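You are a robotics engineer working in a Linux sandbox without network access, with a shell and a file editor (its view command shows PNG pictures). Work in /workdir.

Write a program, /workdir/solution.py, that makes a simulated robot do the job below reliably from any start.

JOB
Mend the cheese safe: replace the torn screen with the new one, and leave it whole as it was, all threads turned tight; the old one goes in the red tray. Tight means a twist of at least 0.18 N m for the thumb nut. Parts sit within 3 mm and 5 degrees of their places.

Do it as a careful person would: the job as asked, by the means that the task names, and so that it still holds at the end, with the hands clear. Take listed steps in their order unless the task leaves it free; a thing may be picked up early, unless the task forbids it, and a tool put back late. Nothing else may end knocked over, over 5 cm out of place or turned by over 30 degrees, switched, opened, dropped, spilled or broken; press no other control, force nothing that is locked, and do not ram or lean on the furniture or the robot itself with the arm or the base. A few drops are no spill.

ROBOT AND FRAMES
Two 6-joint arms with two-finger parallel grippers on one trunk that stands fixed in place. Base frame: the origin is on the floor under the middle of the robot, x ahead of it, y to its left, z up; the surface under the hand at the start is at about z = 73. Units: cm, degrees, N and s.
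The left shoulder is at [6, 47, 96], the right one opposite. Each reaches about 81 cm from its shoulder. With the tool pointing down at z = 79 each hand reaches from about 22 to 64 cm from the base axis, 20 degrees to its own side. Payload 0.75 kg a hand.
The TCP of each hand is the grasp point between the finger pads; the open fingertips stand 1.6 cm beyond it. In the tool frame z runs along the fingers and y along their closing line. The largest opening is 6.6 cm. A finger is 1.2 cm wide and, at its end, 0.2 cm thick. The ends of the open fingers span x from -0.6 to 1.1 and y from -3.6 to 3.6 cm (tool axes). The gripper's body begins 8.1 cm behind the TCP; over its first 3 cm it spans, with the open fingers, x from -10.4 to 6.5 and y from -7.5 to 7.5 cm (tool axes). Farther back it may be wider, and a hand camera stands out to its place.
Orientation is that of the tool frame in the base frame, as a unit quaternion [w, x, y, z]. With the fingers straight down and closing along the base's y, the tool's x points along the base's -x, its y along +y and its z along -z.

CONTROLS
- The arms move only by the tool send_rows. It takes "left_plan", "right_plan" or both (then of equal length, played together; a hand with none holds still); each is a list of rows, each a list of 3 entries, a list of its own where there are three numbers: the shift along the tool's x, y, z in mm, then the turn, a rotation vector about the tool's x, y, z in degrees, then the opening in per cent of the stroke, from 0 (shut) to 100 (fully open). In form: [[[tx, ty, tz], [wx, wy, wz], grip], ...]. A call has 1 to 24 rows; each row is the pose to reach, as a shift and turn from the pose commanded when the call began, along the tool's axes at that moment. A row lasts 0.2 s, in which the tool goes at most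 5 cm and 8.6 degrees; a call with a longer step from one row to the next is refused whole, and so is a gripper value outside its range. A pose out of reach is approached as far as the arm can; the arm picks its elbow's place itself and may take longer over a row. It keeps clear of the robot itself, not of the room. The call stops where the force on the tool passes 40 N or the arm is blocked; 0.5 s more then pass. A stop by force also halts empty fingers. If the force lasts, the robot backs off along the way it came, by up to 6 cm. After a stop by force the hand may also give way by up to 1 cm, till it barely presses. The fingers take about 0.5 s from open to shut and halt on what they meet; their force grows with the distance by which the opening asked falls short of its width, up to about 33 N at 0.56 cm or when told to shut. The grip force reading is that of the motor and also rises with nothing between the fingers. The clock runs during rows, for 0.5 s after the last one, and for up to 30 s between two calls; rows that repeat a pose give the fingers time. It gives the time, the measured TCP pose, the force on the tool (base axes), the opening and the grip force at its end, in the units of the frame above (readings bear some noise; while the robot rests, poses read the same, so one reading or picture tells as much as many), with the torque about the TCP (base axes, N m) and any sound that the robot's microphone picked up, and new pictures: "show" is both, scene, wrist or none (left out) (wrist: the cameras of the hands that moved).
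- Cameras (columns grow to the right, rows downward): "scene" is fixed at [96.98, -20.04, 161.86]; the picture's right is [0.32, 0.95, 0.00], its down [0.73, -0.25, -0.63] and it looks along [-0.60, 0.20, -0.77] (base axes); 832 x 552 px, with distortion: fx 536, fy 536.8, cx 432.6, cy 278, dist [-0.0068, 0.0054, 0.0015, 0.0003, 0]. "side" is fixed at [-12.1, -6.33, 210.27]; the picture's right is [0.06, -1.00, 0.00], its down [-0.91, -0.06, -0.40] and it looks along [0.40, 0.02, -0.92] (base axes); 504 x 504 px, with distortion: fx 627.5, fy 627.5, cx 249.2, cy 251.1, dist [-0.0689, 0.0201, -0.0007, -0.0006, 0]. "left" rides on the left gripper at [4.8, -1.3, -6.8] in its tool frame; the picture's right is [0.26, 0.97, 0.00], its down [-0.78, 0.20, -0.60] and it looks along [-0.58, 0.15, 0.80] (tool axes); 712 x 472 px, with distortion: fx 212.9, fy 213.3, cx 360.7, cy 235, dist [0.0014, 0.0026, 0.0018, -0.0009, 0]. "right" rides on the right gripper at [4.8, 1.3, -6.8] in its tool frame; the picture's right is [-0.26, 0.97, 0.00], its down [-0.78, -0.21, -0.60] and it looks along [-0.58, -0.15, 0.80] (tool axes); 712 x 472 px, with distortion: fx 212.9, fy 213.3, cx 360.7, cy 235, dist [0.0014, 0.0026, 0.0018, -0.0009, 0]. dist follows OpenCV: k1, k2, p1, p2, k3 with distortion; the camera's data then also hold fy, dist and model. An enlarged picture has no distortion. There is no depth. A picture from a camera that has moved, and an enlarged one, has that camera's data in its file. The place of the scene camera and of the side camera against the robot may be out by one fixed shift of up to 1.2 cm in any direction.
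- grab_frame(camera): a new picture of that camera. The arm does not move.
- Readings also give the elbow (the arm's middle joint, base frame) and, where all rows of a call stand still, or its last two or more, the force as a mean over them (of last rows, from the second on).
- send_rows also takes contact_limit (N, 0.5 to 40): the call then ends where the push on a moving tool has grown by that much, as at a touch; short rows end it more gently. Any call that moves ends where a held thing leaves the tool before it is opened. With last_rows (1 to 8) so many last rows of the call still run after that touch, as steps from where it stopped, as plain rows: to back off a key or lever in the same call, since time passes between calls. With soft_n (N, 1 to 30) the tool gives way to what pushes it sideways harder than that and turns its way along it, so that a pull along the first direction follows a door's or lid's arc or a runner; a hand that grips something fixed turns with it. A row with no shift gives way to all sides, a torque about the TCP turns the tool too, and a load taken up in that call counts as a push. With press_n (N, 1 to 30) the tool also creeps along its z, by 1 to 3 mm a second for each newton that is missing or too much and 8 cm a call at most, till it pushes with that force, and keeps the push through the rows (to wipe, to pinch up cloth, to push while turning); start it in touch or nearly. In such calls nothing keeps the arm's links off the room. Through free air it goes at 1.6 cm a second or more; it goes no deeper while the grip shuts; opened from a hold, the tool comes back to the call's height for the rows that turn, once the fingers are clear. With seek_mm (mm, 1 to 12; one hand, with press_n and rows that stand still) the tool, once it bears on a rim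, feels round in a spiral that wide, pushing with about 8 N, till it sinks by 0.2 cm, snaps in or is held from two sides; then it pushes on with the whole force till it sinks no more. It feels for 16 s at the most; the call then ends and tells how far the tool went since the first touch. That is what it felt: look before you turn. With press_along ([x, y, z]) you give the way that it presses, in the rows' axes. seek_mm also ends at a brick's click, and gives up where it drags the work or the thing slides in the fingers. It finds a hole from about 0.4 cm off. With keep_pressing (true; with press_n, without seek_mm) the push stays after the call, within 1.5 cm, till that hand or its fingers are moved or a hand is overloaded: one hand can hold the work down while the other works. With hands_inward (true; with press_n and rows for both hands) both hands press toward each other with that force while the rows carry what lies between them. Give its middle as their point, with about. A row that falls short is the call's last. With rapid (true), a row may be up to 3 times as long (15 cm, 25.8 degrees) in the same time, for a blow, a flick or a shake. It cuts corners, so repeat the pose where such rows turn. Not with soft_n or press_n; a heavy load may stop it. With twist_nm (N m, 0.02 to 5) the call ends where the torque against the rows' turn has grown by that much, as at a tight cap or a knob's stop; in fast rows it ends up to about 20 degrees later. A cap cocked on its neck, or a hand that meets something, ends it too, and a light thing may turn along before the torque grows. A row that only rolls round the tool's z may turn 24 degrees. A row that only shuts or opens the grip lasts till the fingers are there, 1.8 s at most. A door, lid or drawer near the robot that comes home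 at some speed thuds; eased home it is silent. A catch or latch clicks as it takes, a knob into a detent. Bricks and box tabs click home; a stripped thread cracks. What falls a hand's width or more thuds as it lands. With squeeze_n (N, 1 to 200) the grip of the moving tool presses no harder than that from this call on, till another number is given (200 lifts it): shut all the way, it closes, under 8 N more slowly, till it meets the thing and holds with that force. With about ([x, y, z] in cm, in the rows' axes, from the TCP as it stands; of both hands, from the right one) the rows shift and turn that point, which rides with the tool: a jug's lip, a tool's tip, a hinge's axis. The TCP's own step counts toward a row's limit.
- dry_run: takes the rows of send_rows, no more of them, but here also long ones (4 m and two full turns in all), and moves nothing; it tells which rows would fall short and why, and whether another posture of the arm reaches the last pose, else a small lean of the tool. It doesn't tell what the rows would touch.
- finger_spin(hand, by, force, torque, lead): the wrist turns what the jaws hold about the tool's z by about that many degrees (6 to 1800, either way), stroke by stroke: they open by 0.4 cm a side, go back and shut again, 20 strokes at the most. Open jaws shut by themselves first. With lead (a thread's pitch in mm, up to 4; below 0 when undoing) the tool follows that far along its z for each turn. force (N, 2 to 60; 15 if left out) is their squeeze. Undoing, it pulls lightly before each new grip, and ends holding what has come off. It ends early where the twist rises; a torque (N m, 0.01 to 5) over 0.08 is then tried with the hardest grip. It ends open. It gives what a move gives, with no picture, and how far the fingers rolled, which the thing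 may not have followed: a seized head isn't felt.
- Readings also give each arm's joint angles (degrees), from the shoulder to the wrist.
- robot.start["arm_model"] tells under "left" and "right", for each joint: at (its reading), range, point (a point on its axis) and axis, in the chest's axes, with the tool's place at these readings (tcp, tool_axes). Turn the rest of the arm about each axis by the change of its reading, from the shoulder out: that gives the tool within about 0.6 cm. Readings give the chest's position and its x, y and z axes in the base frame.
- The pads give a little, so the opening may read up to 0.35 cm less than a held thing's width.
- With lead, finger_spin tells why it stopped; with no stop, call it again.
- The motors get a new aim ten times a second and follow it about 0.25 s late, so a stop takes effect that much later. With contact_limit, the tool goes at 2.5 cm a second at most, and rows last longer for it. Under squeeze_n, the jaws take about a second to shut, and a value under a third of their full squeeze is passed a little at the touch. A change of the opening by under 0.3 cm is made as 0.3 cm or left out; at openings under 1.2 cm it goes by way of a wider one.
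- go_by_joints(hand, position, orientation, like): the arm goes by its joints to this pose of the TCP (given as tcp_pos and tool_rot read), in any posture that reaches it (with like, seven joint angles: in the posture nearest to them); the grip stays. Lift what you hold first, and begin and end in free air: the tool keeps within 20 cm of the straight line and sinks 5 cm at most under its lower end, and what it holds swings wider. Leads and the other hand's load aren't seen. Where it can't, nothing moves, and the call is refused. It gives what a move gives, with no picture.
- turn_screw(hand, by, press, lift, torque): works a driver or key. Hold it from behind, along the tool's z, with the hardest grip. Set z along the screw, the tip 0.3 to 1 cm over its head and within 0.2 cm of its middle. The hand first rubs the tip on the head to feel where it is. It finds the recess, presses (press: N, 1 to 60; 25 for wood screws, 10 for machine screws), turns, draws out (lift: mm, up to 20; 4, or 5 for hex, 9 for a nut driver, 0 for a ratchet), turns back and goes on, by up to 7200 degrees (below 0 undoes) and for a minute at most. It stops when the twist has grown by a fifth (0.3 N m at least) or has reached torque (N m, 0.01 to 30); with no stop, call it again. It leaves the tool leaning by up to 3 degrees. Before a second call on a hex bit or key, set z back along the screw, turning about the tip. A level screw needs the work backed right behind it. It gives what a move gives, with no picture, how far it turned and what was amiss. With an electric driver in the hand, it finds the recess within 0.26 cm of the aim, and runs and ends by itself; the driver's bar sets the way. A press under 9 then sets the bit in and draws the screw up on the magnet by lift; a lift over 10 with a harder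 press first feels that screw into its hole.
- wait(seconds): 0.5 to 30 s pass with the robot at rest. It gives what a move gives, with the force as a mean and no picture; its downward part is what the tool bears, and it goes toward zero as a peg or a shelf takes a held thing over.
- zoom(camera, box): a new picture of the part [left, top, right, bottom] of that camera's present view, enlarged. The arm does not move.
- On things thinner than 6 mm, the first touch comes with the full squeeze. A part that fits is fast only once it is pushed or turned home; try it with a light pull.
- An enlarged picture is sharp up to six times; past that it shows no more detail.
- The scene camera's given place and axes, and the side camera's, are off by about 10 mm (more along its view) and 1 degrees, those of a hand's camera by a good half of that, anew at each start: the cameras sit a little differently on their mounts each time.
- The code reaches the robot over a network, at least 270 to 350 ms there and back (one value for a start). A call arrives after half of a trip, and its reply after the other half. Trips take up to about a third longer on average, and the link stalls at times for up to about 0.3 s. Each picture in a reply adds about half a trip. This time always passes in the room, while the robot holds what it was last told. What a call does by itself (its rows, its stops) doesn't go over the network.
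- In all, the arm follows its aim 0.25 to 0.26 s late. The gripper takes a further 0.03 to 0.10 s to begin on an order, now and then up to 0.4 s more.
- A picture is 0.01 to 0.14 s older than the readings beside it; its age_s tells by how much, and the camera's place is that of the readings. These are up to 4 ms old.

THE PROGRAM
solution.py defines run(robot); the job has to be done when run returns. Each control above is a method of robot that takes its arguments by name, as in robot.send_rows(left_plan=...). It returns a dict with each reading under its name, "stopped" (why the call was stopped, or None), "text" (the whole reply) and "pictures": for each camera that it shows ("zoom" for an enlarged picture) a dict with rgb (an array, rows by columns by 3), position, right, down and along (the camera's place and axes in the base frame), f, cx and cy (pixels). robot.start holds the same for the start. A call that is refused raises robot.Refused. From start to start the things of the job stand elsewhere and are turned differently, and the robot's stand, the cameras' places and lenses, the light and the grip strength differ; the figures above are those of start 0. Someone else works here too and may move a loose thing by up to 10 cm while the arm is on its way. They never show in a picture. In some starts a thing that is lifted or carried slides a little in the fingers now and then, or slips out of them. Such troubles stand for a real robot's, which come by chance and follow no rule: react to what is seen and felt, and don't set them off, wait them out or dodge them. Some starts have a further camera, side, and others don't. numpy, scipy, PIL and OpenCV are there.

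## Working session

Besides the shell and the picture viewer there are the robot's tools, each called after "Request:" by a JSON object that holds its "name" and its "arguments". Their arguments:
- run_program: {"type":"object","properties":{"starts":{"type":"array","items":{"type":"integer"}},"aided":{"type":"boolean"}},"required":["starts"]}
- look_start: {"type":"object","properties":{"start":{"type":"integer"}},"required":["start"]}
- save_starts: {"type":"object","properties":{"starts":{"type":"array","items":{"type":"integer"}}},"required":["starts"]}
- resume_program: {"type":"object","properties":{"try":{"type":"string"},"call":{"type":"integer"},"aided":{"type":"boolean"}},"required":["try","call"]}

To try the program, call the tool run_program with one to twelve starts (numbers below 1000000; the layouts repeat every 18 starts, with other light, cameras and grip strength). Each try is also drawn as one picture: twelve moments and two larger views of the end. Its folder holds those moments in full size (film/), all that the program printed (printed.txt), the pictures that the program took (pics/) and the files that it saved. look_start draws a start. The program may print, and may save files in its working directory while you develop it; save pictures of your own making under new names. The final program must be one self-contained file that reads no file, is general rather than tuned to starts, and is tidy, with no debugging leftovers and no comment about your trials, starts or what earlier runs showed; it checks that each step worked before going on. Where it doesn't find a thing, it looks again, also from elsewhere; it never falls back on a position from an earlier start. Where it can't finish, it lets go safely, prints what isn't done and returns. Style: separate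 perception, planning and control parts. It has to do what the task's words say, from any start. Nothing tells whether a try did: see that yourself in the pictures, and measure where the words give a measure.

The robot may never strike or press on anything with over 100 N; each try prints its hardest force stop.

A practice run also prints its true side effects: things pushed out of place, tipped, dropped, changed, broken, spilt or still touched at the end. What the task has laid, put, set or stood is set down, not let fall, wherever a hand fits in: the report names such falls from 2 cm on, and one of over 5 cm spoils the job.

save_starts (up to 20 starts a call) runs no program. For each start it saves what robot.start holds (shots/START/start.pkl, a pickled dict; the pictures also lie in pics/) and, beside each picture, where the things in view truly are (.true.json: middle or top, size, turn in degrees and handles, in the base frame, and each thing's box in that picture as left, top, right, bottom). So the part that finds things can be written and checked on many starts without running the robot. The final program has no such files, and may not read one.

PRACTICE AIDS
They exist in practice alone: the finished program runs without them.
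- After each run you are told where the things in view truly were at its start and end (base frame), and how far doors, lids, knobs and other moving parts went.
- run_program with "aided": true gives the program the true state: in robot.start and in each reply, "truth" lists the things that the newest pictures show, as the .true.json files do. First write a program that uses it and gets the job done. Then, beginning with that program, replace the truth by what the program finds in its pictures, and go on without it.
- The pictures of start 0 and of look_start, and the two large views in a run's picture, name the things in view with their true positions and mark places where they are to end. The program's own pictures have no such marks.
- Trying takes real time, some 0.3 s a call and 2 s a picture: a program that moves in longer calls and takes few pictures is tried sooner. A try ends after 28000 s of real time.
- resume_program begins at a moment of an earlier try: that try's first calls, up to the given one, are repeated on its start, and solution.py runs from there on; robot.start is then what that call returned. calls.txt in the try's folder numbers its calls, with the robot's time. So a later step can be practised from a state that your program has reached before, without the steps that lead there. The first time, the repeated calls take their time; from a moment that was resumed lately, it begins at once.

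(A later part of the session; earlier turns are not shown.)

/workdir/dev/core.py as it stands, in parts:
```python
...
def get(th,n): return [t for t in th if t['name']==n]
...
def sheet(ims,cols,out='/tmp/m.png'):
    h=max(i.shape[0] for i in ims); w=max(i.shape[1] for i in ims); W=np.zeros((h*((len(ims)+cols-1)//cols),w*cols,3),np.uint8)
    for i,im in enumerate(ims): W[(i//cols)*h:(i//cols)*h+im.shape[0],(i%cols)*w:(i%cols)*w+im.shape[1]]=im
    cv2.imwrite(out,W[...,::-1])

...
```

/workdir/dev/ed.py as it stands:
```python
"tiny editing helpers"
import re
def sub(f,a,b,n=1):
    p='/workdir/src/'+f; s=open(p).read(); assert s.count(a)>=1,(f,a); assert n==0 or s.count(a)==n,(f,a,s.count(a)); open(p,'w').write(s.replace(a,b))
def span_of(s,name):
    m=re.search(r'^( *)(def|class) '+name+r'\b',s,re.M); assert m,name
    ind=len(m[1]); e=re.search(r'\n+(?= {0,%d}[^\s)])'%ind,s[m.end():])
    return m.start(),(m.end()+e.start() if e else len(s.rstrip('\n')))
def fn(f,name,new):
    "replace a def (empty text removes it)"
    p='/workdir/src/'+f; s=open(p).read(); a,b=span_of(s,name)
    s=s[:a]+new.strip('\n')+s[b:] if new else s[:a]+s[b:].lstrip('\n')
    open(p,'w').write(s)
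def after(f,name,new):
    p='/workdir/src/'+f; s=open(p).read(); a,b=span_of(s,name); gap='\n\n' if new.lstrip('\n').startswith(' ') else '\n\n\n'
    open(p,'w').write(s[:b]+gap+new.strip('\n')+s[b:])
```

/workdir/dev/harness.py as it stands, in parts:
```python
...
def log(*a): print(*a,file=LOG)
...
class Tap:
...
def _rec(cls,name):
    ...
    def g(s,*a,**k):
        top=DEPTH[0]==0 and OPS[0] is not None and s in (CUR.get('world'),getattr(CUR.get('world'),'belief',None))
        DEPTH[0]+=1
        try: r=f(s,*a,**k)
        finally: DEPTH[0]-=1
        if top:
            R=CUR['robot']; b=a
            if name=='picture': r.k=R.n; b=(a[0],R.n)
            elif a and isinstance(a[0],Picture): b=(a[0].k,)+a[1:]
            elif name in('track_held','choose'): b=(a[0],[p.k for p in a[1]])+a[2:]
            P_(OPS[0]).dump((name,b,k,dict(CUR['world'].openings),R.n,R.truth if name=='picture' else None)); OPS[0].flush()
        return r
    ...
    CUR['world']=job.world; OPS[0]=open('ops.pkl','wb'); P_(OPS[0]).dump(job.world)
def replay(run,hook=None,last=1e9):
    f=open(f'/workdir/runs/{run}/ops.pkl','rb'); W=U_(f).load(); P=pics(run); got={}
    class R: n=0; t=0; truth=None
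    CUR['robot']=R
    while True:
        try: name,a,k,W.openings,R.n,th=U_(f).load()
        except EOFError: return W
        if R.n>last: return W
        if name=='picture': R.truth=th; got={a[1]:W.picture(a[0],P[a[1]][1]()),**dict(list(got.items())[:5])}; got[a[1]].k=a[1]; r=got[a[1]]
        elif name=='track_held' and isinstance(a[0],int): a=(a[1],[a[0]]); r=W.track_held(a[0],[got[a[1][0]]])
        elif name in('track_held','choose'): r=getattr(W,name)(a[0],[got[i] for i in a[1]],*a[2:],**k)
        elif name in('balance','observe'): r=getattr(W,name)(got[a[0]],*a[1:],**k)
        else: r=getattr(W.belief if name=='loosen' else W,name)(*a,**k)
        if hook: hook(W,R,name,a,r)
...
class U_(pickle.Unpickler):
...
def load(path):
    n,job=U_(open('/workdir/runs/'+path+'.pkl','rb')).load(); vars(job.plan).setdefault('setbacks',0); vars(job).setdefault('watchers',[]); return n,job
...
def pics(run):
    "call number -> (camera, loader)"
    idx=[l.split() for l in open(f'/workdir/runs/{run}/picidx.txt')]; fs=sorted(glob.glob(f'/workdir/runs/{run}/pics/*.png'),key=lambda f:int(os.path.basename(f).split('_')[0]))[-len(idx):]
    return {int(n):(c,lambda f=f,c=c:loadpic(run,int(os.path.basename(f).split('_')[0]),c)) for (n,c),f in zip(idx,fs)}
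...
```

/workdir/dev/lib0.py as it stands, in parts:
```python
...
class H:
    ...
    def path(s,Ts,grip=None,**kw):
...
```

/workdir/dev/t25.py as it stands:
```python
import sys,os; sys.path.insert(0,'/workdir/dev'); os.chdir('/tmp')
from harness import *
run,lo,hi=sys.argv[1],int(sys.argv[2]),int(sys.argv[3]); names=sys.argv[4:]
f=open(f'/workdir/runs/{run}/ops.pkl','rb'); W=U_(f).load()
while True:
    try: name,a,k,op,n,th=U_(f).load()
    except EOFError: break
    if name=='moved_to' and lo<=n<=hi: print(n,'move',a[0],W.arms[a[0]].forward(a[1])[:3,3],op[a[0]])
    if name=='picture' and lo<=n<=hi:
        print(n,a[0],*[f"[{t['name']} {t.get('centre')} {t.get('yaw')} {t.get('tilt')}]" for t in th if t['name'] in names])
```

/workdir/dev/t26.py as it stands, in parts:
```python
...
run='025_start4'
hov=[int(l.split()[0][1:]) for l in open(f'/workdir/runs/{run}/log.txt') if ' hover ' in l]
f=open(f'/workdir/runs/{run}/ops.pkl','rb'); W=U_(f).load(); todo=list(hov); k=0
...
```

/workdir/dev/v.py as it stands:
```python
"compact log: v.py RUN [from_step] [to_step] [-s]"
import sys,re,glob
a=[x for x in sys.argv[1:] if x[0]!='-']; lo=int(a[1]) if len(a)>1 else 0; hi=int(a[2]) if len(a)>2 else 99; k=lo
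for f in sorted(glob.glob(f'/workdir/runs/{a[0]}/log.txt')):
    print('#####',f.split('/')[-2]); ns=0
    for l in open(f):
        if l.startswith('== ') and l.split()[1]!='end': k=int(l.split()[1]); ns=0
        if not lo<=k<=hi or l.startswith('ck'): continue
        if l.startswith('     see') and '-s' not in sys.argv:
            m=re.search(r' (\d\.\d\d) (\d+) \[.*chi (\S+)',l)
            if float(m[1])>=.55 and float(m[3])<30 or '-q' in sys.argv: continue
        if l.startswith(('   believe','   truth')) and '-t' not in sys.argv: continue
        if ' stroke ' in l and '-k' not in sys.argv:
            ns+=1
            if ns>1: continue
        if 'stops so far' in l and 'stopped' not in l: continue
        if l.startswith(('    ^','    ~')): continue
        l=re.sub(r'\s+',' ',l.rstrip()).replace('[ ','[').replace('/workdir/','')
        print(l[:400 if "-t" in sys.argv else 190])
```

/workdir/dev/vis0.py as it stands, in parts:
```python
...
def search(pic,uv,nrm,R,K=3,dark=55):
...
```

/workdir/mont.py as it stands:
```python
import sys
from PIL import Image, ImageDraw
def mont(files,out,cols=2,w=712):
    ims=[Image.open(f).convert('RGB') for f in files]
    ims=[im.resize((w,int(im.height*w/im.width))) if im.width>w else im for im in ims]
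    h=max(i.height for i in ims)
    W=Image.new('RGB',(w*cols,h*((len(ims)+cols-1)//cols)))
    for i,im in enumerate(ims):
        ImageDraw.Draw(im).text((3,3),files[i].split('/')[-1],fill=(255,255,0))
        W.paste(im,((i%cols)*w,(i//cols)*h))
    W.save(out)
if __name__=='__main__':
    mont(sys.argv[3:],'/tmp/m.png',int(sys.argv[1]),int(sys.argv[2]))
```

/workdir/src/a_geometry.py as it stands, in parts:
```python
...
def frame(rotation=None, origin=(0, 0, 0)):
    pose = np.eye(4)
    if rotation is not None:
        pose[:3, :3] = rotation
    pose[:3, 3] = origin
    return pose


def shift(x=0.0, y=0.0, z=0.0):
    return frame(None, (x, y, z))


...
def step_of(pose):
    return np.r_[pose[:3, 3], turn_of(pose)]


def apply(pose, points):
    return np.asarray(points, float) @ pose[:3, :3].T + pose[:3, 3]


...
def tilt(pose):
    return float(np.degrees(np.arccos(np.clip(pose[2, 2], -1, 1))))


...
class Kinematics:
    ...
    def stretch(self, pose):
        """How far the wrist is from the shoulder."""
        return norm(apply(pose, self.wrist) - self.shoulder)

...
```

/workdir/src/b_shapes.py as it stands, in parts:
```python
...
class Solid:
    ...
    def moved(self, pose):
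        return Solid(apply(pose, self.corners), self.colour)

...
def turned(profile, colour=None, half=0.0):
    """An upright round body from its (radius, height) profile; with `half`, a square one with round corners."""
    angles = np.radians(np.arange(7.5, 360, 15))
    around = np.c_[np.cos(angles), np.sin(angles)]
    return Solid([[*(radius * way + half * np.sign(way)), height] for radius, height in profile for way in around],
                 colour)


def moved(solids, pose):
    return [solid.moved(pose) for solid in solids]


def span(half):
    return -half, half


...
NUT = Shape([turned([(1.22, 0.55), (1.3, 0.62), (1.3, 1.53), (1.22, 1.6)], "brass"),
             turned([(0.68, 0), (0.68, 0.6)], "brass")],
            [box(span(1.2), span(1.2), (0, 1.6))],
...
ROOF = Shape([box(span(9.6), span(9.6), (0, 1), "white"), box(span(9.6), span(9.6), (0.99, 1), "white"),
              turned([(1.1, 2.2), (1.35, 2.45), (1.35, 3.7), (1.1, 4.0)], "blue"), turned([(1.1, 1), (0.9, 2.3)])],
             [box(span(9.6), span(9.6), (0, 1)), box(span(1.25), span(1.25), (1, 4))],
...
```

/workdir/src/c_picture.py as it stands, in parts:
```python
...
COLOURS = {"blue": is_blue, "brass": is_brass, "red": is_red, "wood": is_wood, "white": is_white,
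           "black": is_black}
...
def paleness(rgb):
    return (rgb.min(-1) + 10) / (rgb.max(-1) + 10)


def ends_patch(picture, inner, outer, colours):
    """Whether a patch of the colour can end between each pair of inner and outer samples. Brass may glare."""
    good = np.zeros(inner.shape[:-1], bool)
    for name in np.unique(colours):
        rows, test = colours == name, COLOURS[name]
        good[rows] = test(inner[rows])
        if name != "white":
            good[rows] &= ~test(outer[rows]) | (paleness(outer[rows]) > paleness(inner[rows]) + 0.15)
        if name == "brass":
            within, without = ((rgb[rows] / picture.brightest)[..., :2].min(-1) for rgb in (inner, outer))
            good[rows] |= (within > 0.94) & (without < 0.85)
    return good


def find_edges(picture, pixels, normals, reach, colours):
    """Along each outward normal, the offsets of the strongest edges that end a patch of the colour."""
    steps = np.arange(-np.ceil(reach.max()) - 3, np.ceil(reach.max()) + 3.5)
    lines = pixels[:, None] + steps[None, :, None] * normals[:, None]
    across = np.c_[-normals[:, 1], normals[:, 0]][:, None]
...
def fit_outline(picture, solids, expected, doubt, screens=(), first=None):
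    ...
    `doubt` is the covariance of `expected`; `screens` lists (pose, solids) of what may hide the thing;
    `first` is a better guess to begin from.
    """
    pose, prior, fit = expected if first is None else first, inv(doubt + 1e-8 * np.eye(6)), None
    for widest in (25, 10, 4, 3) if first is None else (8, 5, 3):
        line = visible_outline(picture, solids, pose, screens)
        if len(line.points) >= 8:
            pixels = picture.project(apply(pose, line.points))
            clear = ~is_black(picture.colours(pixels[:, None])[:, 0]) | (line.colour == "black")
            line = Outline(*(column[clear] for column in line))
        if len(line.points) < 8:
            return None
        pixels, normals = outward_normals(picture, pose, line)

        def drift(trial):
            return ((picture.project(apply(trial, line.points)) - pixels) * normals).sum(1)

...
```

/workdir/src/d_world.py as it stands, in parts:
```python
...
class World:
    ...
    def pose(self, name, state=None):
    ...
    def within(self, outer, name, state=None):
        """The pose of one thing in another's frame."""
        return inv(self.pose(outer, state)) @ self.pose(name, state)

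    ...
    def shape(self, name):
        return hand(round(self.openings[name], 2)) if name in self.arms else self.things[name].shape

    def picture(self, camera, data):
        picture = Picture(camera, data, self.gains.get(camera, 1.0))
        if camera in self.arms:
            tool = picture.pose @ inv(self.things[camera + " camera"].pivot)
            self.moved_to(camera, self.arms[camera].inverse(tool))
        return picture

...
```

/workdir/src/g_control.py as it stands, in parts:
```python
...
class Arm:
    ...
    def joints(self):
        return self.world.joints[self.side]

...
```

```bash
cd /workdir; for s in 0 1 2 3 4 5 6 8 10 11 14 16; do echo -n "$s: "; for n in "new screen" roof "second nut" "first nut"; do echo -n "$n $(grep -c "felt $n" runs/029_start$s/log.txt) ($(grep "take $n\|hold " runs/029_start$s/log.txt | grep "$(echo $n | sed 's/new screen/hold/')" | tail -1 | awk '{print $(NF-2),$NF}' | cut -c1-12)); "; done; echo; done; python dev/v.py 029_start3 9 9 -q | cut -c1-140 | head -24; python dev/v.py 029_start1 8 8 -q | grep "felt\|take" | cut -c1-100 | head -36
```

```text
0: new screen 8 (116.4 -20.53); roof 17 (left 0); second nut 4 (left 0); first nut 0 (take nut); 
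1: new screen 8 (124.72 -5.45); roof 28 (left 12); second nut 4 (left 0); first nut 5 (right 36); 
2: new screen 8 (116.4 -20.53); roof 7 (right 18); second nut 4 (left 0); first nut 4 (right 12); 
3: new screen 8 (-116.4 20.53); roof 7 (right 18); second nut 6 (left 0); first nut 7 (right 6); 
4: new screen 7 (122.05 -10.6); roof 8 (left 0); second nut 5 (left 0); first nut 4 (right 18); 
5: new screen 9 (107.28 -33.8); roof 0 (can roof); second nut 0 (); first nut 0 (); 
6: new screen 9 (-127.28 ]); roof 13 (left 0); second nut 4 (left 0); first nut 4 (right 24); 
8: new screen 8 (122.05 -10.6); roof 12 (right 12); second nut 0 (); first nut 0 (); 
10: new screen 8 (-127.28 ]); roof 14 (left 0); second nut 5 (left 0); first nut 9 (right 6); 
11: new screen 9 (-127.28 ]); roof 17 (left 6); second nut 4 (left 0); first nut 4 (right 0); 
14: new screen 8 (122.05 -10.6); roof 8 (left 0); second nut 4 (right 12); first nut 4 (left 6); 
16: new screen 8 (-127.28 ]); roof 8 (left 0); second nut 4 (left 0); first nut 4 (left 12); 
##### 029_start3
== 9 put the second nut back n409 t900.8 real 1440
n409 t900.8 take second nut left -32.79 0
n419 t921.0 grasp second nut left 2.48 33.0
n438 t962.0 felt second nut 0 False 0.6 [0.03 -0.06 -0.03 0.03 -0.06 -0.03]
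n438 t962.0 ends [0.03 -0.06 0.57 0.03 -0.06 0.57] visionerr [-0.14 0.05 -0.03]
n441 t969.8 felt second nut 0 False 0.3 [0.47 -0.06 0.18 0.47 -0.06 0.18]
n441 t969.8 ends [0.47 -0.06 0.48 0.47 -0.06 0.48] visionerr [-0.2 0.01 0.07]
n441 t969.8 SETBACK Trouble('the second nut lies too far askew in the hand')
n457 t1002.6 felt second nut 1 False 0.6 [-0.1 0.17 -0.34 -0.1 0.17 -0.34]
n457 t1002.6 ends [-0.1 0.17 0.26 -0.1 0.17 0.26] visionerr [-0.09 -0.03 -0.14]
n460 t1010.4 felt second nut 1 False 0.3 [0.15 -0.04 0.3 0.15 -0.04 0.3 ]
n460 t1010.4 ends [0.15 -0.04 0.6 0.15 -0.04 0.6 ] visionerr [-0.1 -0.03 -0.1 ]
n463 t1018.5 felt second nut 1 False -0.1 [-0.09 0.04 0.09 -0.09 0.04 0.09]
n463 t1018.5 ends [-0.09 0.04 -0.01 -0.09 0.04 -0.01] visionerr [-0.1 0.04 -0.13]
n467 t1027.3 felt second nut 1 False -0.35 [0.08 -0.1 -0.27 0.08 -0.1 -0.27]
n467 t1027.3 ends [0.08 -0.1 -0.62 0.08 -0.1 -0.62] visionerr [-0.07 0. -0.12]
n470 t1032.0 pushed -0.3 [0.03 -0.05 0.02 0.35 0.14 -0.27] [8. -9.7 3.6]
n385 t821.6 take roof left 10.93 12
n415 t883.9 felt roof 0 False 0.6 [-0.18 0.24 -0.31 -0.23 0.22 -0.53]
n418 t890.8 felt roof 0 False 0.3 [0.1 -0.02 0.05 0.12 0.04 0.05]
n421 t897.7 felt roof 0 False -0.1 [-0.06 0. 0.16 -0.1 -0.02 -0.3 ]
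n424 t904.6 felt roof 0 False -0.35 [-0.18 0.07 0.52 -0.13 0.12 -0.42]
n427 t911.6 felt roof 0 False -0.55 [-0.03 -0.03 0.21 0.02 0.06 0.2 ]
n430 t920.5 felt roof 0 True 0.3 [-0.01 -0.11 0.44 0.1 0.03 0.55]
n433 t929.4 felt roof 0 False 0.3 [-0.05 -0.16 -0.22 -0.09 -0.16 -0.37]
n436 t938.5 felt roof 0 False -0.1 [-0.13 0.08 0.2 -0.07 0.16 -0.15]
n439 t947.4 felt roof 0 False -0.35 [-0.1 -0.07 0.4 -0.04 -0.01 -0.38]
n442 t956.3 felt roof 0 False -0.55 [-0.06 0.21 0.61 -0.17 0.1 -0.37]
n445 t965.2 felt roof 1 False 0.6 [-0.14 -0.09 0.12 -0.11 -0.02 0.1 ]
n448 t972.1 felt roof 1 False 0.3 [0.02 0.13 0.55 0.02 0.17 0.5 ]
n451 t979.0 felt roof 1 False -0.1 [-0.02 -0.18 0.24 -0.03 -0.16 0.33]
n454 t985.9 felt roof 1 False -0.35 [0.15 0.02 0.18 0.13 0.02 0.4 ]
n457 t992.8 felt roof 1 False -0.55 [-0.04 -0.03 0.41 0.01 0.06 0.39]
n460 t999.7 felt roof 0 False 0.6 [0.08 -0.01 -0.12 0.01 -0.06 -0.27]
n463 t1006.6 felt roof 0 False 0.3 [0.17 -0.02 0.47 0.17 0.04 0.65]
n466 t1013.5 felt roof 0 False -0.1 [-0.01 -0.15 0.26 -0.06 -0.15 0.29]
n469 t1020.5 felt roof 0 False -0.35 [-0.05 0.3 0.54 -0.11 0.24 -0.34]
n472 t1029.5 felt roof 0 False -0.55 [-0.04 -0.05 0.17 -0.05 -0.01 0.36]
n475 t1036.5 felt roof 0 True 0.3 [0.07 -0.13 0.15 0.1 -0.05 0.6 ]
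n478 t1043.3 felt roof 0 True -0.1 [-0.08 -0.05 -0.11 -0.07 -0.04 -0.11]
n481 t1052.1 felt roof 0 True -0.35 [-0.05 0.02 -0.05 -0.06 0.02 0.1 ]
n484 t1061.0 felt roof 0 True -0.55 [0.01 -0.08 0.05 0.01 -0.08 0.31]
n487 t1069.9 felt roof 0 True 0.6 [-0.02 0.02 0.04 -0.09 -0.01 0.02]
n490 t1078.7 felt roof 0 True 0.3 [0.09 0.05 0.12 0.06 0.05 0.12]
n493 t1087.5 felt roof 0 True -0.1 [0.05 -0.18 -0.06 0.13 -0.06 0.45]
n496 t1096.4 felt roof 0 True -0.35 [0.04 0.04 -0.22 -0.08 -0.07 -0.02]
```

```bash
cd /workdir; for s in 1 0; do python dev/v.py 029_start$s 8 8 -q | grep "felt\|ends" | awk '/felt/{a=$5" "$6" "$7} /ends/{$1="";$2="";$3=""; print a,$0}' | cut -c1-100; echo; done; python dev/t25.py 029_start1 414 440 "safe roof" "cheese safe" | grep left | grep -v move | cut -c1-120
```

```text
0 False 0.6    [-0.18 0.24 0.29 -0.23 0.22 1.17] visionerr [-0.06 -0.12 0.03]
0 False 0.3    [0.1 -0.02 0.35 0.12 0.04 1.45] visionerr [-0.06 -0.12 0.1 ]
0 False -0.1    [-0.06 0. 0.06 -0.1 -0.02 0.7 ] visionerr [0.01 -0.14 0.08]
0 False -0.35    [-0.18 0.07 0.17 -0.13 0.12 0.33] visionerr [-0.02 -0.05 0.05]
0 False -0.55    [-0.03 -0.03 -0.34 0.02 0.06 0.75] visionerr [0.03 -0.11 0.1 ]
0 True 0.3    [-0.01 -0.11 -0.16 0.1 0.03 0.85] visionerr [-0.03 -0.18 0.04]
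0 False 0.3    [-0.05 -0.16 0.08 -0.09 -0.16 1.03] visionerr [-0.03 -0.19 0.06]
0 False -0.1    [-0.13 0.08 0.1 -0.07 0.16 0.85] visionerr [-0.04 -0.11 0.07]
0 False -0.35    [-0.1 -0.07 0.05 -0.04 -0.01 0.37] visionerr [-0.05 -0.18 0.11]
0 False -0.55    [-0.06 0.21 0.06 -0.17 0.1 0.18] visionerr [0.02 -0.09 0.02]
1 False 0.6    [-0.14 -0.09 1.82 -0.11 -0.02 0.7 ] visionerr [-0.05 -0.12 0.05]
1 False 0.3    [0.02 0.13 1.95 0.02 0.17 0.8 ] visionerr [-0.01 -0.13 0.07]
1 False -0.1    [-0.02 -0.18 1.24 -0.03 -0.16 0.23] visionerr [-0.06 -0.13 0.03]
1 False -0.35    [0.15 0.02 0.93 0.13 0.02 0.05] visionerr [-0.01 -0.15 -0.01]
1 False -0.55    [-0.04 -0.03 0.96 0.01 0.06 -0.16] visionerr [-0.04 -0.15 -0. ]
0 False 0.6    [0.08 -0.01 0.48 0.01 -0.06 1.43] visionerr [0.08 -0.17 0.05]
0 False 0.3    [0.17 -0.02 0.77 0.17 0.04 2.05] visionerr [-0.02 -0.22 0.01]
0 False -0.1    [-0.01 -0.15 0.16 -0.06 -0.15 1.29] visionerr [0.1 -0.17 0.02]
0 False -0.35    [-0.05 0.3 0.19 -0.11 0.24 0.41] visionerr [-0.06 -0.18 -0. ]
0 False -0.55    [-0.04 -0.05 -0.38 -0.05 -0.01 0.91] visionerr [-0.03 -0.05 0.06]
0 True 0.3    [0.07 -0.13 -0.45 0.1 -0.05 0.9 ] visionerr [-0.02 -0.12 0.02]
0 True -0.1    [-0.08 -0.05 -0.71 -0.07 -0.04 -0.21] visionerr [-0.01 -0.11 0.04]
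0 True -0.35    [-0.05 0.02 -0.65 -0.06 0.02 -0.25] visionerr [0.02 -0.16 0.05]
0 True -0.55    [0.01 -0.08 -0.55 0.01 -0.08 -0.24] visionerr [-0.01 -0.07 0.01]
0 True 0.6    [-0.02 0.02 -0.56 -0.09 -0.01 0.62] visionerr [-0.03 -0.12 0.03]
0 True 0.3    [0.09 0.05 -0.48 0.06 0.05 0.42] visionerr [0.01 -0.09 0.07]
0 True -0.1    [0.05 -0.18 -0.66 0.13 -0.06 0.35] visionerr [0.01 -0.07 0.04]
0 True -0.35    [0.04 0.04 -0.82 -0.08 -0.07 -0.37] visionerr [0.04 -0.09 0.1 ]

0 False 0.6    [0.08 0.18 0.48 -0.04 0.1 1.6 ] visionerr [-0.07 0. 0.04]
0 False 0.3    [-0.11 -0.03 0.42 -0.03 0.08 1.49] visionerr [-0.04 -0.01 0.05]
0 False -0.1    [-0.16 0. 0.19 -0.14 0.02 0.39] visionerr [-0.05 -0.07 0.09]
0 False -0.35    [0.08 0.19 0.27 0.05 0.15 0.37] visionerr [-0.05 -0.02 0.12]
0 False -0.55    [-0.05 -0.02 -0.12 -0. 0.03 0.02] visionerr [-0.02 -0.07 0.05]
1 False 0.6    [0.01 0.27 1.77 0.01 0.3 0.72] visionerr [-0.05 0.01 0.04]
1 False 0.3    [-0.12 -0.26 1.64 -0.09 -0.19 0.67] visionerr [-0.01 0.02 0.06]
1 False -0.1    [0.1 -0.12 0.97 0.12 -0.06 0.06] visionerr [-0.03 -0.04 0.11]
1 False -0.35    [0.06 0.02 0.78 0.03 -0. 0.13] visionerr [-0.01 -0.03 0.06]
1 False -0.55    [0.04 -0.1 1.02 -0.04 -0.15 -0.07] visionerr [-0.02 -0.09 0.07]
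0 False 0.6    [-0.02 0.08 0.74 -0.01 0.13 1.77] visionerr [0.01 -0.04 0.05]
0 False 0.3    [0.06 -0.18 0.74 0.06 -0.13 2.01] visionerr [-0.02 -0.08 0.07]
0 False -0.1    [-0.07 -0.02 -0.25 -0.12 -0.03 0.92] visionerr [-0.07 -0.06 0.03]
0 False -0.35    [-0.05 -0.03 -0.41 -0.01 0.05 0.69] visionerr [-0.01 -0.03 0.04]
0 True 0.3    [-0.06 -0.06 -0.51 -0.1 -0.07 0.4 ] visionerr [-0.03 -0.11 0.04]
0 True -0.1    [-0.05 -0.01 -0.69 -0.01 0.05 0.03] visionerr [-0.09 -0.04 0.07]
0 True -0.35    [-0.01 -0.01 -0.85 0.02 0.03 -0.54] visionerr [-0.02 -0.07 0.1 ]

414 left [cheese safe [46.9, 7.3, 81.8] -90.0 0] [safe roof [46.7, 7.7, 93.3] -90.0 2]
417 left [cheese safe [46.9, 7.3, 81.8] -90.0 0] [safe roof [47.0, 7.5, 93.4] -90.0 3]
420 left [cheese safe [46.9, 7.3, 81.8] -90.0 0] [safe roof [46.8, 7.5, 92.9] -90.0 2]
423 left [cheese safe [46.9, 7.3, 81.8] -90.0 0] [safe roof [46.8, 7.5, 92.8] -89.0 2]
426 left [cheese safe [46.9, 7.3, 81.8] -90.0 0] [safe roof [46.8, 7.6, 92.7] -89.0 3]
429 left [cheese safe [46.9, 7.3, 81.8] -90.0 0] [safe roof [46.9, 7.5, 92.9] -89.0 3]
432 left [cheese safe [46.9, 7.3, 81.8] -90.0 0] [safe roof [46.8, 7.3, 93.1] -90.0 3]
435 left [cheese safe [46.9, 7.3, 81.8] -90.0 0] [safe roof [46.8, 7.6, 93.0] -90.0 2]
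438 left [cheese safe [46.9, 7.3, 81.8] -90.0 0] [safe roof [46.9, 7.5, 92.7] -90.0 2]
```

```bash
cd /workdir; cat > /tmp/t.py <<'EOF'
import sys,os; sys.path.insert(0,'/workdir/dev'); os.chdir('/tmp')
import harness
from harness import *
harness.SAVE[0]=False
run,last,name=sys.argv[1],int(sys.argv[2]),sys.argv[3]
def hook(W,R,op,a,r):
    if op=='track_held' and a[0]==name and R.n>last-22:
        side=W.things[name].parent; p=W.within(side,name); print(R.n,side,'in hand',step_of(inv(PADS)@p@frame(rot([0,180,0]))),'tilt',round(tilt(W.pose(name)),1),W.joints[side],round(W.arms[side].stretch(W.pose(side)),1),[s and (round(s.share,2),s.count) for s in r])
W=replay(run,hook,last=last)
EOF
(python /tmp/t.py 029_start3 441 "second nut" > /tmp/o1 2>&1 &) ; python /tmp/t.py 029_start16 629 "first nut"; sleep 5; cat /tmp/o1; python dev/t25.py 029_start3 430 441 "thumb nut" | grep -v move | cut -c1-120;  python dev/t25.py 029_start16 620 629 "thumb nut" | grep -v move | cut -c1-120
```

```text
616 left in hand [   0.31   -0.01    1.06  -36.55   15.45 -130.05] tilt 19.6 [ 13.27  21.08 120.99  -0.67  28.85   2.14] 34.9 [(np.float64(0.62), 53)]
619 left in hand [  -0.3     0.02    1.09   -2.06    0.86 -134.17] tilt 29.3 [37.1  27.49 75.86  0.01 48.25  1.72] 51.2 [(np.float64(0.76), 53)]
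622 left in hand [  -0.31    0.02    1.13   -2.6     1.1  -134.18] tilt 28.9 [37.09 27.58 75.64  0.04 48.25  1.68] 51.3 [(np.float64(0.74), 52), None]
626 left in hand [  -0.36   -0.      1.26   -4.05    1.7  -134.15] tilt 27.8 [37.09 27.73 75.49  0.05 48.2   1.68] 51.3 [(np.float64(0.77), 58), None]
629 left in hand [  -0.36    0.01    1.31   -4.76    1.99 -134.14] tilt 1.6 [ 36.87  58.28  19.43   0.4  102.5    1.5 ] 60.4 [(np.float64(0.95), 76), None]
422 left in hand [ -0.38  -0.01   1.    -0.01   0.01 -17.34] tilt 0.2 [ 32.39  28.   106.51   0.4   45.74   1.37] 40.7 [(np.float64(0.96), 47)]
425 left in hand [ -0.39  -0.01   1.02  -0.04   0.1  -17.33] tilt 0.2 [46.78 31.52 64.13  0.77 84.48  0.8 ] 54.1 [(np.float64(0.98), 48)]
428 left in hand [ -0.37  -0.01   0.99  -0.13   0.37 -17.31] tilt 0.4 [46.79 31.41 64.23  0.79 84.46  0.77] 54.1 [(np.float64(0.98), 48), (np.float64(0.64), 21)]
432 left in hand [ -0.2   -0.01   0.97  -1.67  10.74 -17.25] tilt 10.6 [46.83 31.21 64.5   0.82 84.26  0.72] 54.1 [(np.float64(0.98), 50), None]
435 left in hand [ -0.22  -0.01   0.94  -1.5    9.65 -17.25] tilt 0.8 [46.91 24.34 80.21  0.52 65.11  1.32] 49.8 [(np.float64(0.9), 44), None]
438 left in hand [ -0.22  -0.01   0.94  -1.34   8.6  -17.24] tilt 1.3 [47.16 25.08 80.12  0.37 65.04  1.44] 49.8 [(np.float64(0.92), 45), None]
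441 left in hand [ -0.65  -0.03   0.82   3.15 -21.03 -17.05] tilt 29.9 [46.94 26.13 78.85  0.36 66.47  1.52] 50.2 [(np.float64(0.98), 47), None]
431 left [thumb nut [40.4, 9.9, 94.5] 110.0 0] [thumb nut [42.3, -22.9, 73.8] 116.0 0]
432 right [thumb nut [40.4, 9.9, 94.5] 110.0 0] [thumb nut [42.3, -22.9, 73.8] 116.0 0]
434 left [thumb nut [40.5, 9.9, 92.6] 110.0 11] [thumb nut [42.3, -22.9, 73.8] 116.0 0]
435 right [thumb nut [40.5, 9.9, 92.6] 110.0 11] [thumb nut [42.3, -22.9, 73.8] 116.0 0]
437 left [thumb nut [40.4, 9.7, 92.0] 110.0 10] [thumb nut [42.3, -22.9, 73.8] 116.0 0]
438 right [thumb nut [40.4, 9.7, 92.0] 110.0 10] [thumb nut [42.3, -22.9, 73.8] 116.0 0]
440 left [thumb nut [40.6, 9.8, 91.7] 110.0 9] [thumb nut [42.3, -22.9, 73.8] 116.0 0]
441 right [thumb nut [40.6, 9.8, 91.7] 110.0 9] [thumb nut [42.3, -22.9, 73.8] 116.0 0]
621 left [thumb nut [30.9, 13.9, 90.0] -178.0 0] [thumb nut [52.5, 11.1, 94.6] 141.0 19]
622 right [thumb nut [30.9, 13.9, 90.0] -178.0 0] [thumb nut [52.5, 11.1, 94.6] 141.0 19]
625 left [thumb nut [30.9, 13.9, 90.0] -178.0 0] [thumb nut [52.6, 11.1, 94.6] 141.0 19]
626 right [thumb nut [30.9, 13.9, 90.0] -178.0 0] [thumb nut [52.6, 11.1, 94.6] 141.0 19]
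628 left [thumb nut [30.9, 13.9, 90.0] -178.0 0] [thumb nut [52.6, 11.2, 93.1] 141.0 7]
629 right [thumb nut [30.9, 13.9, 90.0] -178.0 0] [thumb nut [51.9, 11.7, 91.6] 141.0 10]
```

```bash
cd /workdir; python - <<'EOF'
import cv2,numpy as np,glob,sys
sys.path.insert(0,'/workdir/dev')
import os; os.chdir('/tmp')
from harness import *
ims=[]
for run,ns in (('029_start3',(431,432,440,441)),('029_start16',(625,626,628,629))):
    P=pics(run)
    for n in ns:
        c,ld=P[n]; im=ld()['rgb']; f=f'/workdir/runs/{run}/dbg_{n:04d}_{c}.jpg'
        if os.path.exists(f): im=cv2.imread(f)[...,::-1]
        ims.append(cv2.resize(im[110:290,230:470],None,fx=1.6,fy=1.6,interpolation=cv2.INTER_CUBIC))
sheet(ims,4)
EOF
grep "see 432 right second nut\|see 441 right second nut" runs/029_start3/log.txt | cut -c1-100 | sed -n '1,3p;15,17p'; grep "see 626 right first nut" runs/029_start16/log.txt | cut -c1-100 | head -8
```

```text
     see 432 right second nut 0.23 7 [ 0.03 -0.   -0.03 -0.18 -0.48  0.  ] chi 0.1
     see 432 right second nut 0.23 7 [ 0.05 -0.01 -0.04 -0.53 -1.64  0.  ] chi 0.2
     see 432 right second nut 0.19 6 [ 0.02  0.   -0.06  0.2   0.6   0.  ] chi 0.4
     see 432 right second nut stud 0.25 2 [ 0.01  0.    0.    0.    0.   -0.  ] chi 0.0
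     see 441 right second nut 0.12 3 [ 0.   -0.   -0.   -0.02 -0.02  0.  ] chi 0.0
     see 441 right second nut 0.13 4 [ 0.04 -0.01 -0.03 -0.34 -1.06  0.  ] chi 0.1
     see 626 right first nut 0.08 2 [-0.01 -0.02 -0.04  0.07 -0.08 -0.01] chi 0.1
     see 626 right first nut 0.08 2 [ 0.01  0.01  0.01  0.16 -0.16  0.  ] chi 0.0
     see 626 right first nut 0.00 0 [-0. -0. -0. -0.  0. -0.] chi 0.0
     see 626 right first nut 0.08 2 [-0.   -0.01 -0.02  0.03 -0.04 -0.  ] chi 0.0
     see 626 right first nut 0.00 0 [-0.   -0.   -0.   -0.    0.01 -0.  ] chi 0.0
     see 626 right first nut 0.12 3 [ 0.01  0.01 -0.01  0.07 -0.08  0.01] chi 0.0
     see 626 right first nut 0.05 1 [-0.   -0.01 -0.01 -0.04  0.05 -0.01] chi 0.0
     see 626 right first nut 0.11 3 [ 0.04  0.07  0.1  -0.25  0.3   0.02] chi 0.8
```

View /tmp/m.png

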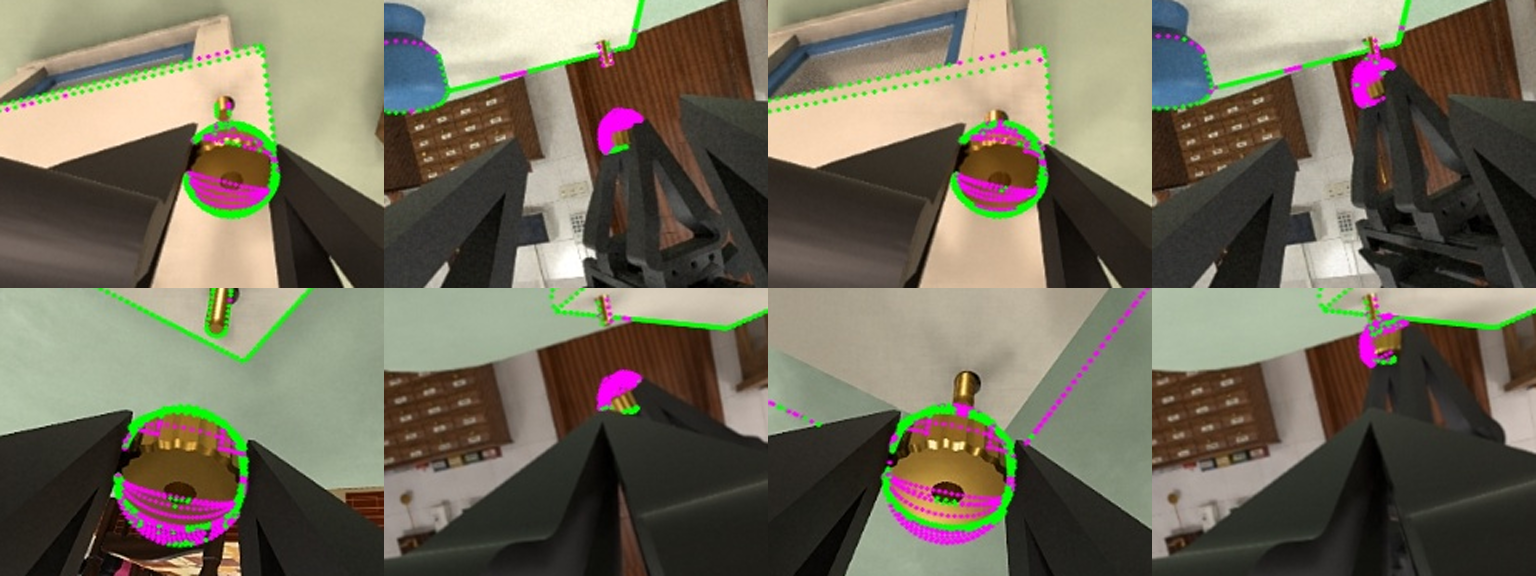

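```bash
cd /workdir; python - <<'EOF'
s=open('/workdir/dev/harness.py').read()
s=s.replace('''def replay(run,hook=None,last=1e9):
    f=open(f'/workdir/runs/{run}/ops.pkl','rb'); W=U_(f).load(); P=pics(run); got={}
''','''def replay(run,hook=None,last=1e9,ck=None):
    f=open(f'/workdir/runs/{run}/ops.pkl','rb'); W=U_(f).load(); P=pics(run); got={}; n0=-1
    if ck is not None: n0,job=load(f'{run}/ck_{ck}'); W=job.world
''')
s=s.replace('''        if R.n>last: return W
''','''        if R.n>last: return W
        if R.n<=n0: continue
''')
open('/workdir/dev/harness.py','w').write(s)
EOF
cat > dev/t36.py <<'EOF'
"held nut: believed against true tilt and place"
import sys,os; sys.path.insert(0,'/workdir/dev'); os.chdir('/tmp')
import harness
from harness import *
harness.SAVE[0]=False
allv=[]
for run in sys.argv[1:]:
  for ck in (9,11):
    try: last=load(f'{run}/ck_{ck+1}')[0]
    except: continue
    out=[]
    def hook(W,R,op,a,r):
        if op=='track_held' and 'nut' in a[0]:
            p=W.pose(a[0]); t=min(get(R.truth,'thumb nut'),key=lambda t:norm(t['centre']-p[:3,3])); sf=get(R.truth,'cheese safe')
            e=norm((apply(p,(0,0,.8))-apply(W.pose('safe'),(0,0,8.8))-(np.array(t['centre'])-sf[0]['centre']))[:2]) if sf else 0
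            out.append(f"{tilt(p):.0f}/{t['tilt']}"); allv.append((abs(tilt(p)-t['tilt']),e))
    try: replay(run,hook,last,ck)
    except Exception as e: out.append(repr(e))
    print(run[-7:],ck,*out)
print(np.mean(allv,0),np.max(allv,0))
EOF
A="029_start3 029_start16 029_start10 029_start1"; B="029_start2 029_start4 029_start6 029_start11 029_start14"
python dev/t36.py $A > /tmp/o1 & python dev/t36.py $B > /tmp/o2; wait; cat /tmp/o1 /tmp/o2
cat > /tmp/e5.py <<'EOF'
import sys; sys.path.insert(0,'/workdir/dev')
from ed import *
sub('b_shapes.py','''turned([(0.68, 0), (0.68, 0.6)], "brass")],''','''turned([(0.68, 0), (0.68, 0.6)], "brass"), turned([(0.31, 1.59), (0.31, 1.6)], "hollow")],''')
fn('c_picture.py','ends_patch','''
def ends_patch(picture, inner, outer, colours):
    """Whether a patch of the colour can end between each pair of inner and outer samples. Brass may glare."""
    good = np.zeros(inner.shape[:-1], bool)
    for name in np.unique(colours):
        rows = colours == name
        within, without = inner[rows], outer[rows]
        if name == "hollow":
            good[rows] = within.sum(-1) < 0.85 * without.sum(-1)
            continue
        good[rows] = COLOURS[name](within)
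        if name != "white":
            good[rows] &= ~COLOURS[name](without) | (paleness(without) > paleness(within) + 0.15)
        if name == "brass":
            within, without = ((rgb / picture.brightest)[..., :2].min(-1) for rgb in (within, without))
            good[rows] |= (within > 0.94) & (without < 0.85)
    return good
''')
sub('c_picture.py','''| (line.colour == "black")''','''| np.isin(line.colour, ("black", "hollow"))''')
EOF
python /tmp/e5.py; python dev/t36.py $A > /tmp/o1 & python dev/t36.py $B > /tmp/o2; wait; cat /tmp/o1 /tmp/o2
```

```text
_start3 9 0/0 0/0 0/0 11/0 1/11 1/10 30/9 30/9 0/21 1/21 0/21 0/22 0/22 12/21 1/9 0/5
_start3 11 0/0 2/2 1/2 2/3 1/2 11/1 3/13 2/9 1/6 0/5 1/4 0/0
start16 9 0/0 0/0 0/0 0/0 0/0 0/1 0/0 0/0 0/1 1/0
start16 11 20/1 29/19 29/19 28/19 2/10 2/10 0/7 0/8 1/0 0/1 1/1 0/1 0/0 0/0 0/0 0/0 0/1 0/0
start10 9 0/0 0/0 2/0 0/2 0/2 0/1 1/2 1/0 0/0 0/0
start10 11 1/1 2/2 1/2 1/2 1/2 0/1 3/1 1/4 19/2 20/3 2/15 1/15 0/0 2/2 1/2 10/1 14/13 9/1 3/11 1/0 0/0
_start1 9 0/0 0/0 0/0 0/1 0/0 0/1 0/1 0/1 0/1 1/0
_start1 11 1/0 2/1 2/1 2/1 1/1 0/1 0/0 0/0 0/0 1/1
[4.16 0.15] [21.77  0.6 ]
_start2 9 0/0 0/0 0/1 0/1 0/0 0/0 0/0 0/0 0/0 0/0
_start2 11 1/1 1/3 1/3 1/2 1/2 0/1 0/1 0/1 0/0
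_start4 9 0/0 0/0 1/0 1/0 0/1 0/1 0/1 0/0 1/0 0/0 0/0
_start4 11 1/0 1/1 1/1 1/0 0/0 0/0 0/0 0/0
_start6 9 0/0 0/1 0/1 0/0 0/0 0/0 1/1 1/0 0/0
_start6 11 0/0 2/2 2/2 1/2 1/1 0/0 1/1 0/0 1/0
start11 9 1/0 0/0 1/0 0/1 0/1 11/0 4/11 1/7 0/0
start11 11 0/0 1/1 1/1 2/3 1/2 0/2 0/1 0/1 0/0
start14 9 1/1 1/2 1/1 1/1 0/0 0/0 0/0 0/0 0/0 0/0
start14 11 1/0 2/1 2/1 2/1 4/1 2/4 1/2 0/1 0/0
[0.78 0.16] [10.98  0.38]
_start3 9 1/0 1/0 1/0 1/0 9/11 9/10 8/9 7/9 22/21 26/21 26/21 25/22 24/22 23/21 10/9 8/5
_start3 11 1/0 1/2 1/2 2/3 1/2 1/1 11/13 9/9 6/6 4/5 3/4 1/0
start16 9 0/0 0/0 0/0 0/0 0/0 1/1 1/0 1/0 1/1 1/0
start16 11 1/1 19/19 19/19 19/19 6/10 8/10 6/7 7/8 0/0 1/1 1/1 1/1 1/0 1/0 1/0 1/0 0/1 1/0
start10 9 1/0 1/0 1/0 1/2 1/2 0/1 1/2 0/0 1/0 1/0
start10 11 0/1 1/2 1/2 2/2 1/2 0/1 0/1 3/4 2/2 3/3 16/15 16/15 1/0 1/2 0/2 1/1 13/13 0/1 10/11 0/0 0/0
_start1 9 1/0 1/0 1/0 1/1 1/0 1/1 2/1 2/1 2/1 2/0
_start1 11 0/0 1/1 1/1 1/1 0/1 1/1 1/0 1/0 1/0 0/1
[0.93 0.13] [5.42 0.47]
_start2 9 1/0 1/0 0/1 0/1 1/0 1/0 1/0 1/0 2/0 1/0
_start2 11 1/1 1/3 1/3 1/2 1/2 0/1 0/1 0/1 1/0
_start4 9 1/0 1/0 1/0 2/0 0/1 0/1 1/1 1/0 1/0 2/0 1/0
_start4 11 0/0 1/1 0/1 1/0 1/0 1/0 1/0 1/0
_start6 9 0/0 0/1 1/1 1/0 0/0 1/0 1/1 1/0 0/0
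_start6 11 0/0 1/2 1/2 1/2 0/1 0/0 0/1 1/0 0/0
start11 9 0/0 1/0 2/0 1/1 1/1 1/0 9/11 5/7 3/0
start11 11 0/0 0/1 0/1 1/3 1/2 0/2 1/1 1/1 1/0
start14 9 1/1 2/2 2/1 2/1 1/0 1/0 0/0 1/0 0/0 0/0
start14 11 0/0 1/1 1/1 0/1 1/1 4/4 2/2 0/1 0/0
[0.82 0.16] [3.23 0.38]
```

```bash
cd /workdir; cat > dev/t37.py <<'EOF'
"held roof or screen: believed against true place"
import sys,os; sys.path.insert(0,'/workdir/dev'); os.chdir('/tmp')
import harness
from harness import *
harness.SAVE[0]=False
for run in sys.argv[1:]:
    n0=load(f'{run}/ck_8')[0]; first=int(re.search(r'n(\d+) t\S+ felt roof',open(f'/workdir/runs/{run}/log.txt').read())[1]); out=[]
    def hook(W,R,op,a,r):
        if op=='track_held' and R.n>=first:
            p=W.pose('roof'); t=get(R.truth,'safe roof'); sf=get(R.truth,'cheese safe')
            if t and sf: out.append(np.r_[apply(p,(0,0,2))-apply(W.pose('safe'),(0,0,8.8))-(np.array(t[0]['centre'])-sf[0]['centre']),[s.share if s else 0 for s in (r*2)[:2]]])
    replay(run,hook,first+15,8)
    print(run[-7:],np.mean(out,0),np.std(out,0)[:3])
EOF
A="029_start0 029_start1 029_start10 029_start6"; B="029_start11 029_start8 029_start4 029_start2"
python dev/t37.py $A > /tmp/o1 & python dev/t37.py $B > /tmp/o2; wait; cat /tmp/o1 /tmp/o2; cp src/b_shapes.py /tmp/b_shapes.py
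python - <<'EOF'
import sys; sys.path.insert(0,'/workdir/dev')
from ed import *
sub('b_shapes.py','''turned([(1.1, 1), (0.9, 2.3)])],''','''turned([(1.1, 1), (0.9, 2.3)]),
              *(turned([(0.39, 0.99), (0.39, 1)], "hollow").moved(shift(x, -x)) for x in span(7.75))],''')
EOF
python dev/t37.py $A > /tmp/o1 & python dev/t37.py $B > /tmp/o2; wait; cat /tmp/o1 /tmp/o2; python mont.py 2 712 runs/029_start1/dbg_0425_right.jpg runs/029_start1/dbg_0426_left.jpg runs/029_start1/dbg_0425_left.jpg runs/029_start1/dbg_0426_right.jpg 2>&1 | tail -1
```

```text
_start0 [-0.05 -0.03  0.07  0.93  0.96] [0.01 0.03 0.03]
_start1 [-0.02 -0.12  0.07  0.92  0.94] [0.03 0.04 0.03]
start10 [ 0.02 -0.04  0.09  0.93  0.92] [0.03 0.02 0.03]
_start6 [-0.07 -0.08  0.07  0.92  0.96] [0.03 0.05 0.03]
start11 [ 0.03 -0.07  0.12  0.93  0.89] [0.02 0.02 0.03]
_start8 [-0.   -0.04  0.07  0.92  0.89] [0.04 0.03 0.04]
_start4 [ 0.01 -0.01  0.04  0.95  0.97] [0.03 0.03 0.03]
_start2 [-0.09 -0.04  0.1   0.92  0.9 ] [0.04 0.08 0.03]
_start0 [-0.05 -0.03  0.07  0.93  0.96] [0.01 0.03 0.03]
_start1 [-0.02 -0.12  0.07  0.92  0.94] [0.03 0.04 0.03]
start10 [ 0.02 -0.04  0.09  0.93  0.93] [0.03 0.02 0.03]
_start6 [-0.07 -0.08  0.07  0.92  0.96] [0.04 0.05 0.03]
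start11 [ 0.03 -0.07  0.12  0.93  0.86] [0.02 0.02 0.03]
_start8 [-0.   -0.04  0.06  0.93  0.89] [0.03 0.03 0.04]
_start4 [ 0.02 -0.02  0.05  0.95  0.97] [0.03 0.03 0.03]
_start2 [-0.09 -0.04  0.1   0.92  0.9 ] [0.04 0.08 0.03]
FileNotFoundError: [Errno 2] No such file or directory: 'runs/029_start1/dbg_0425_right.jpg'
```

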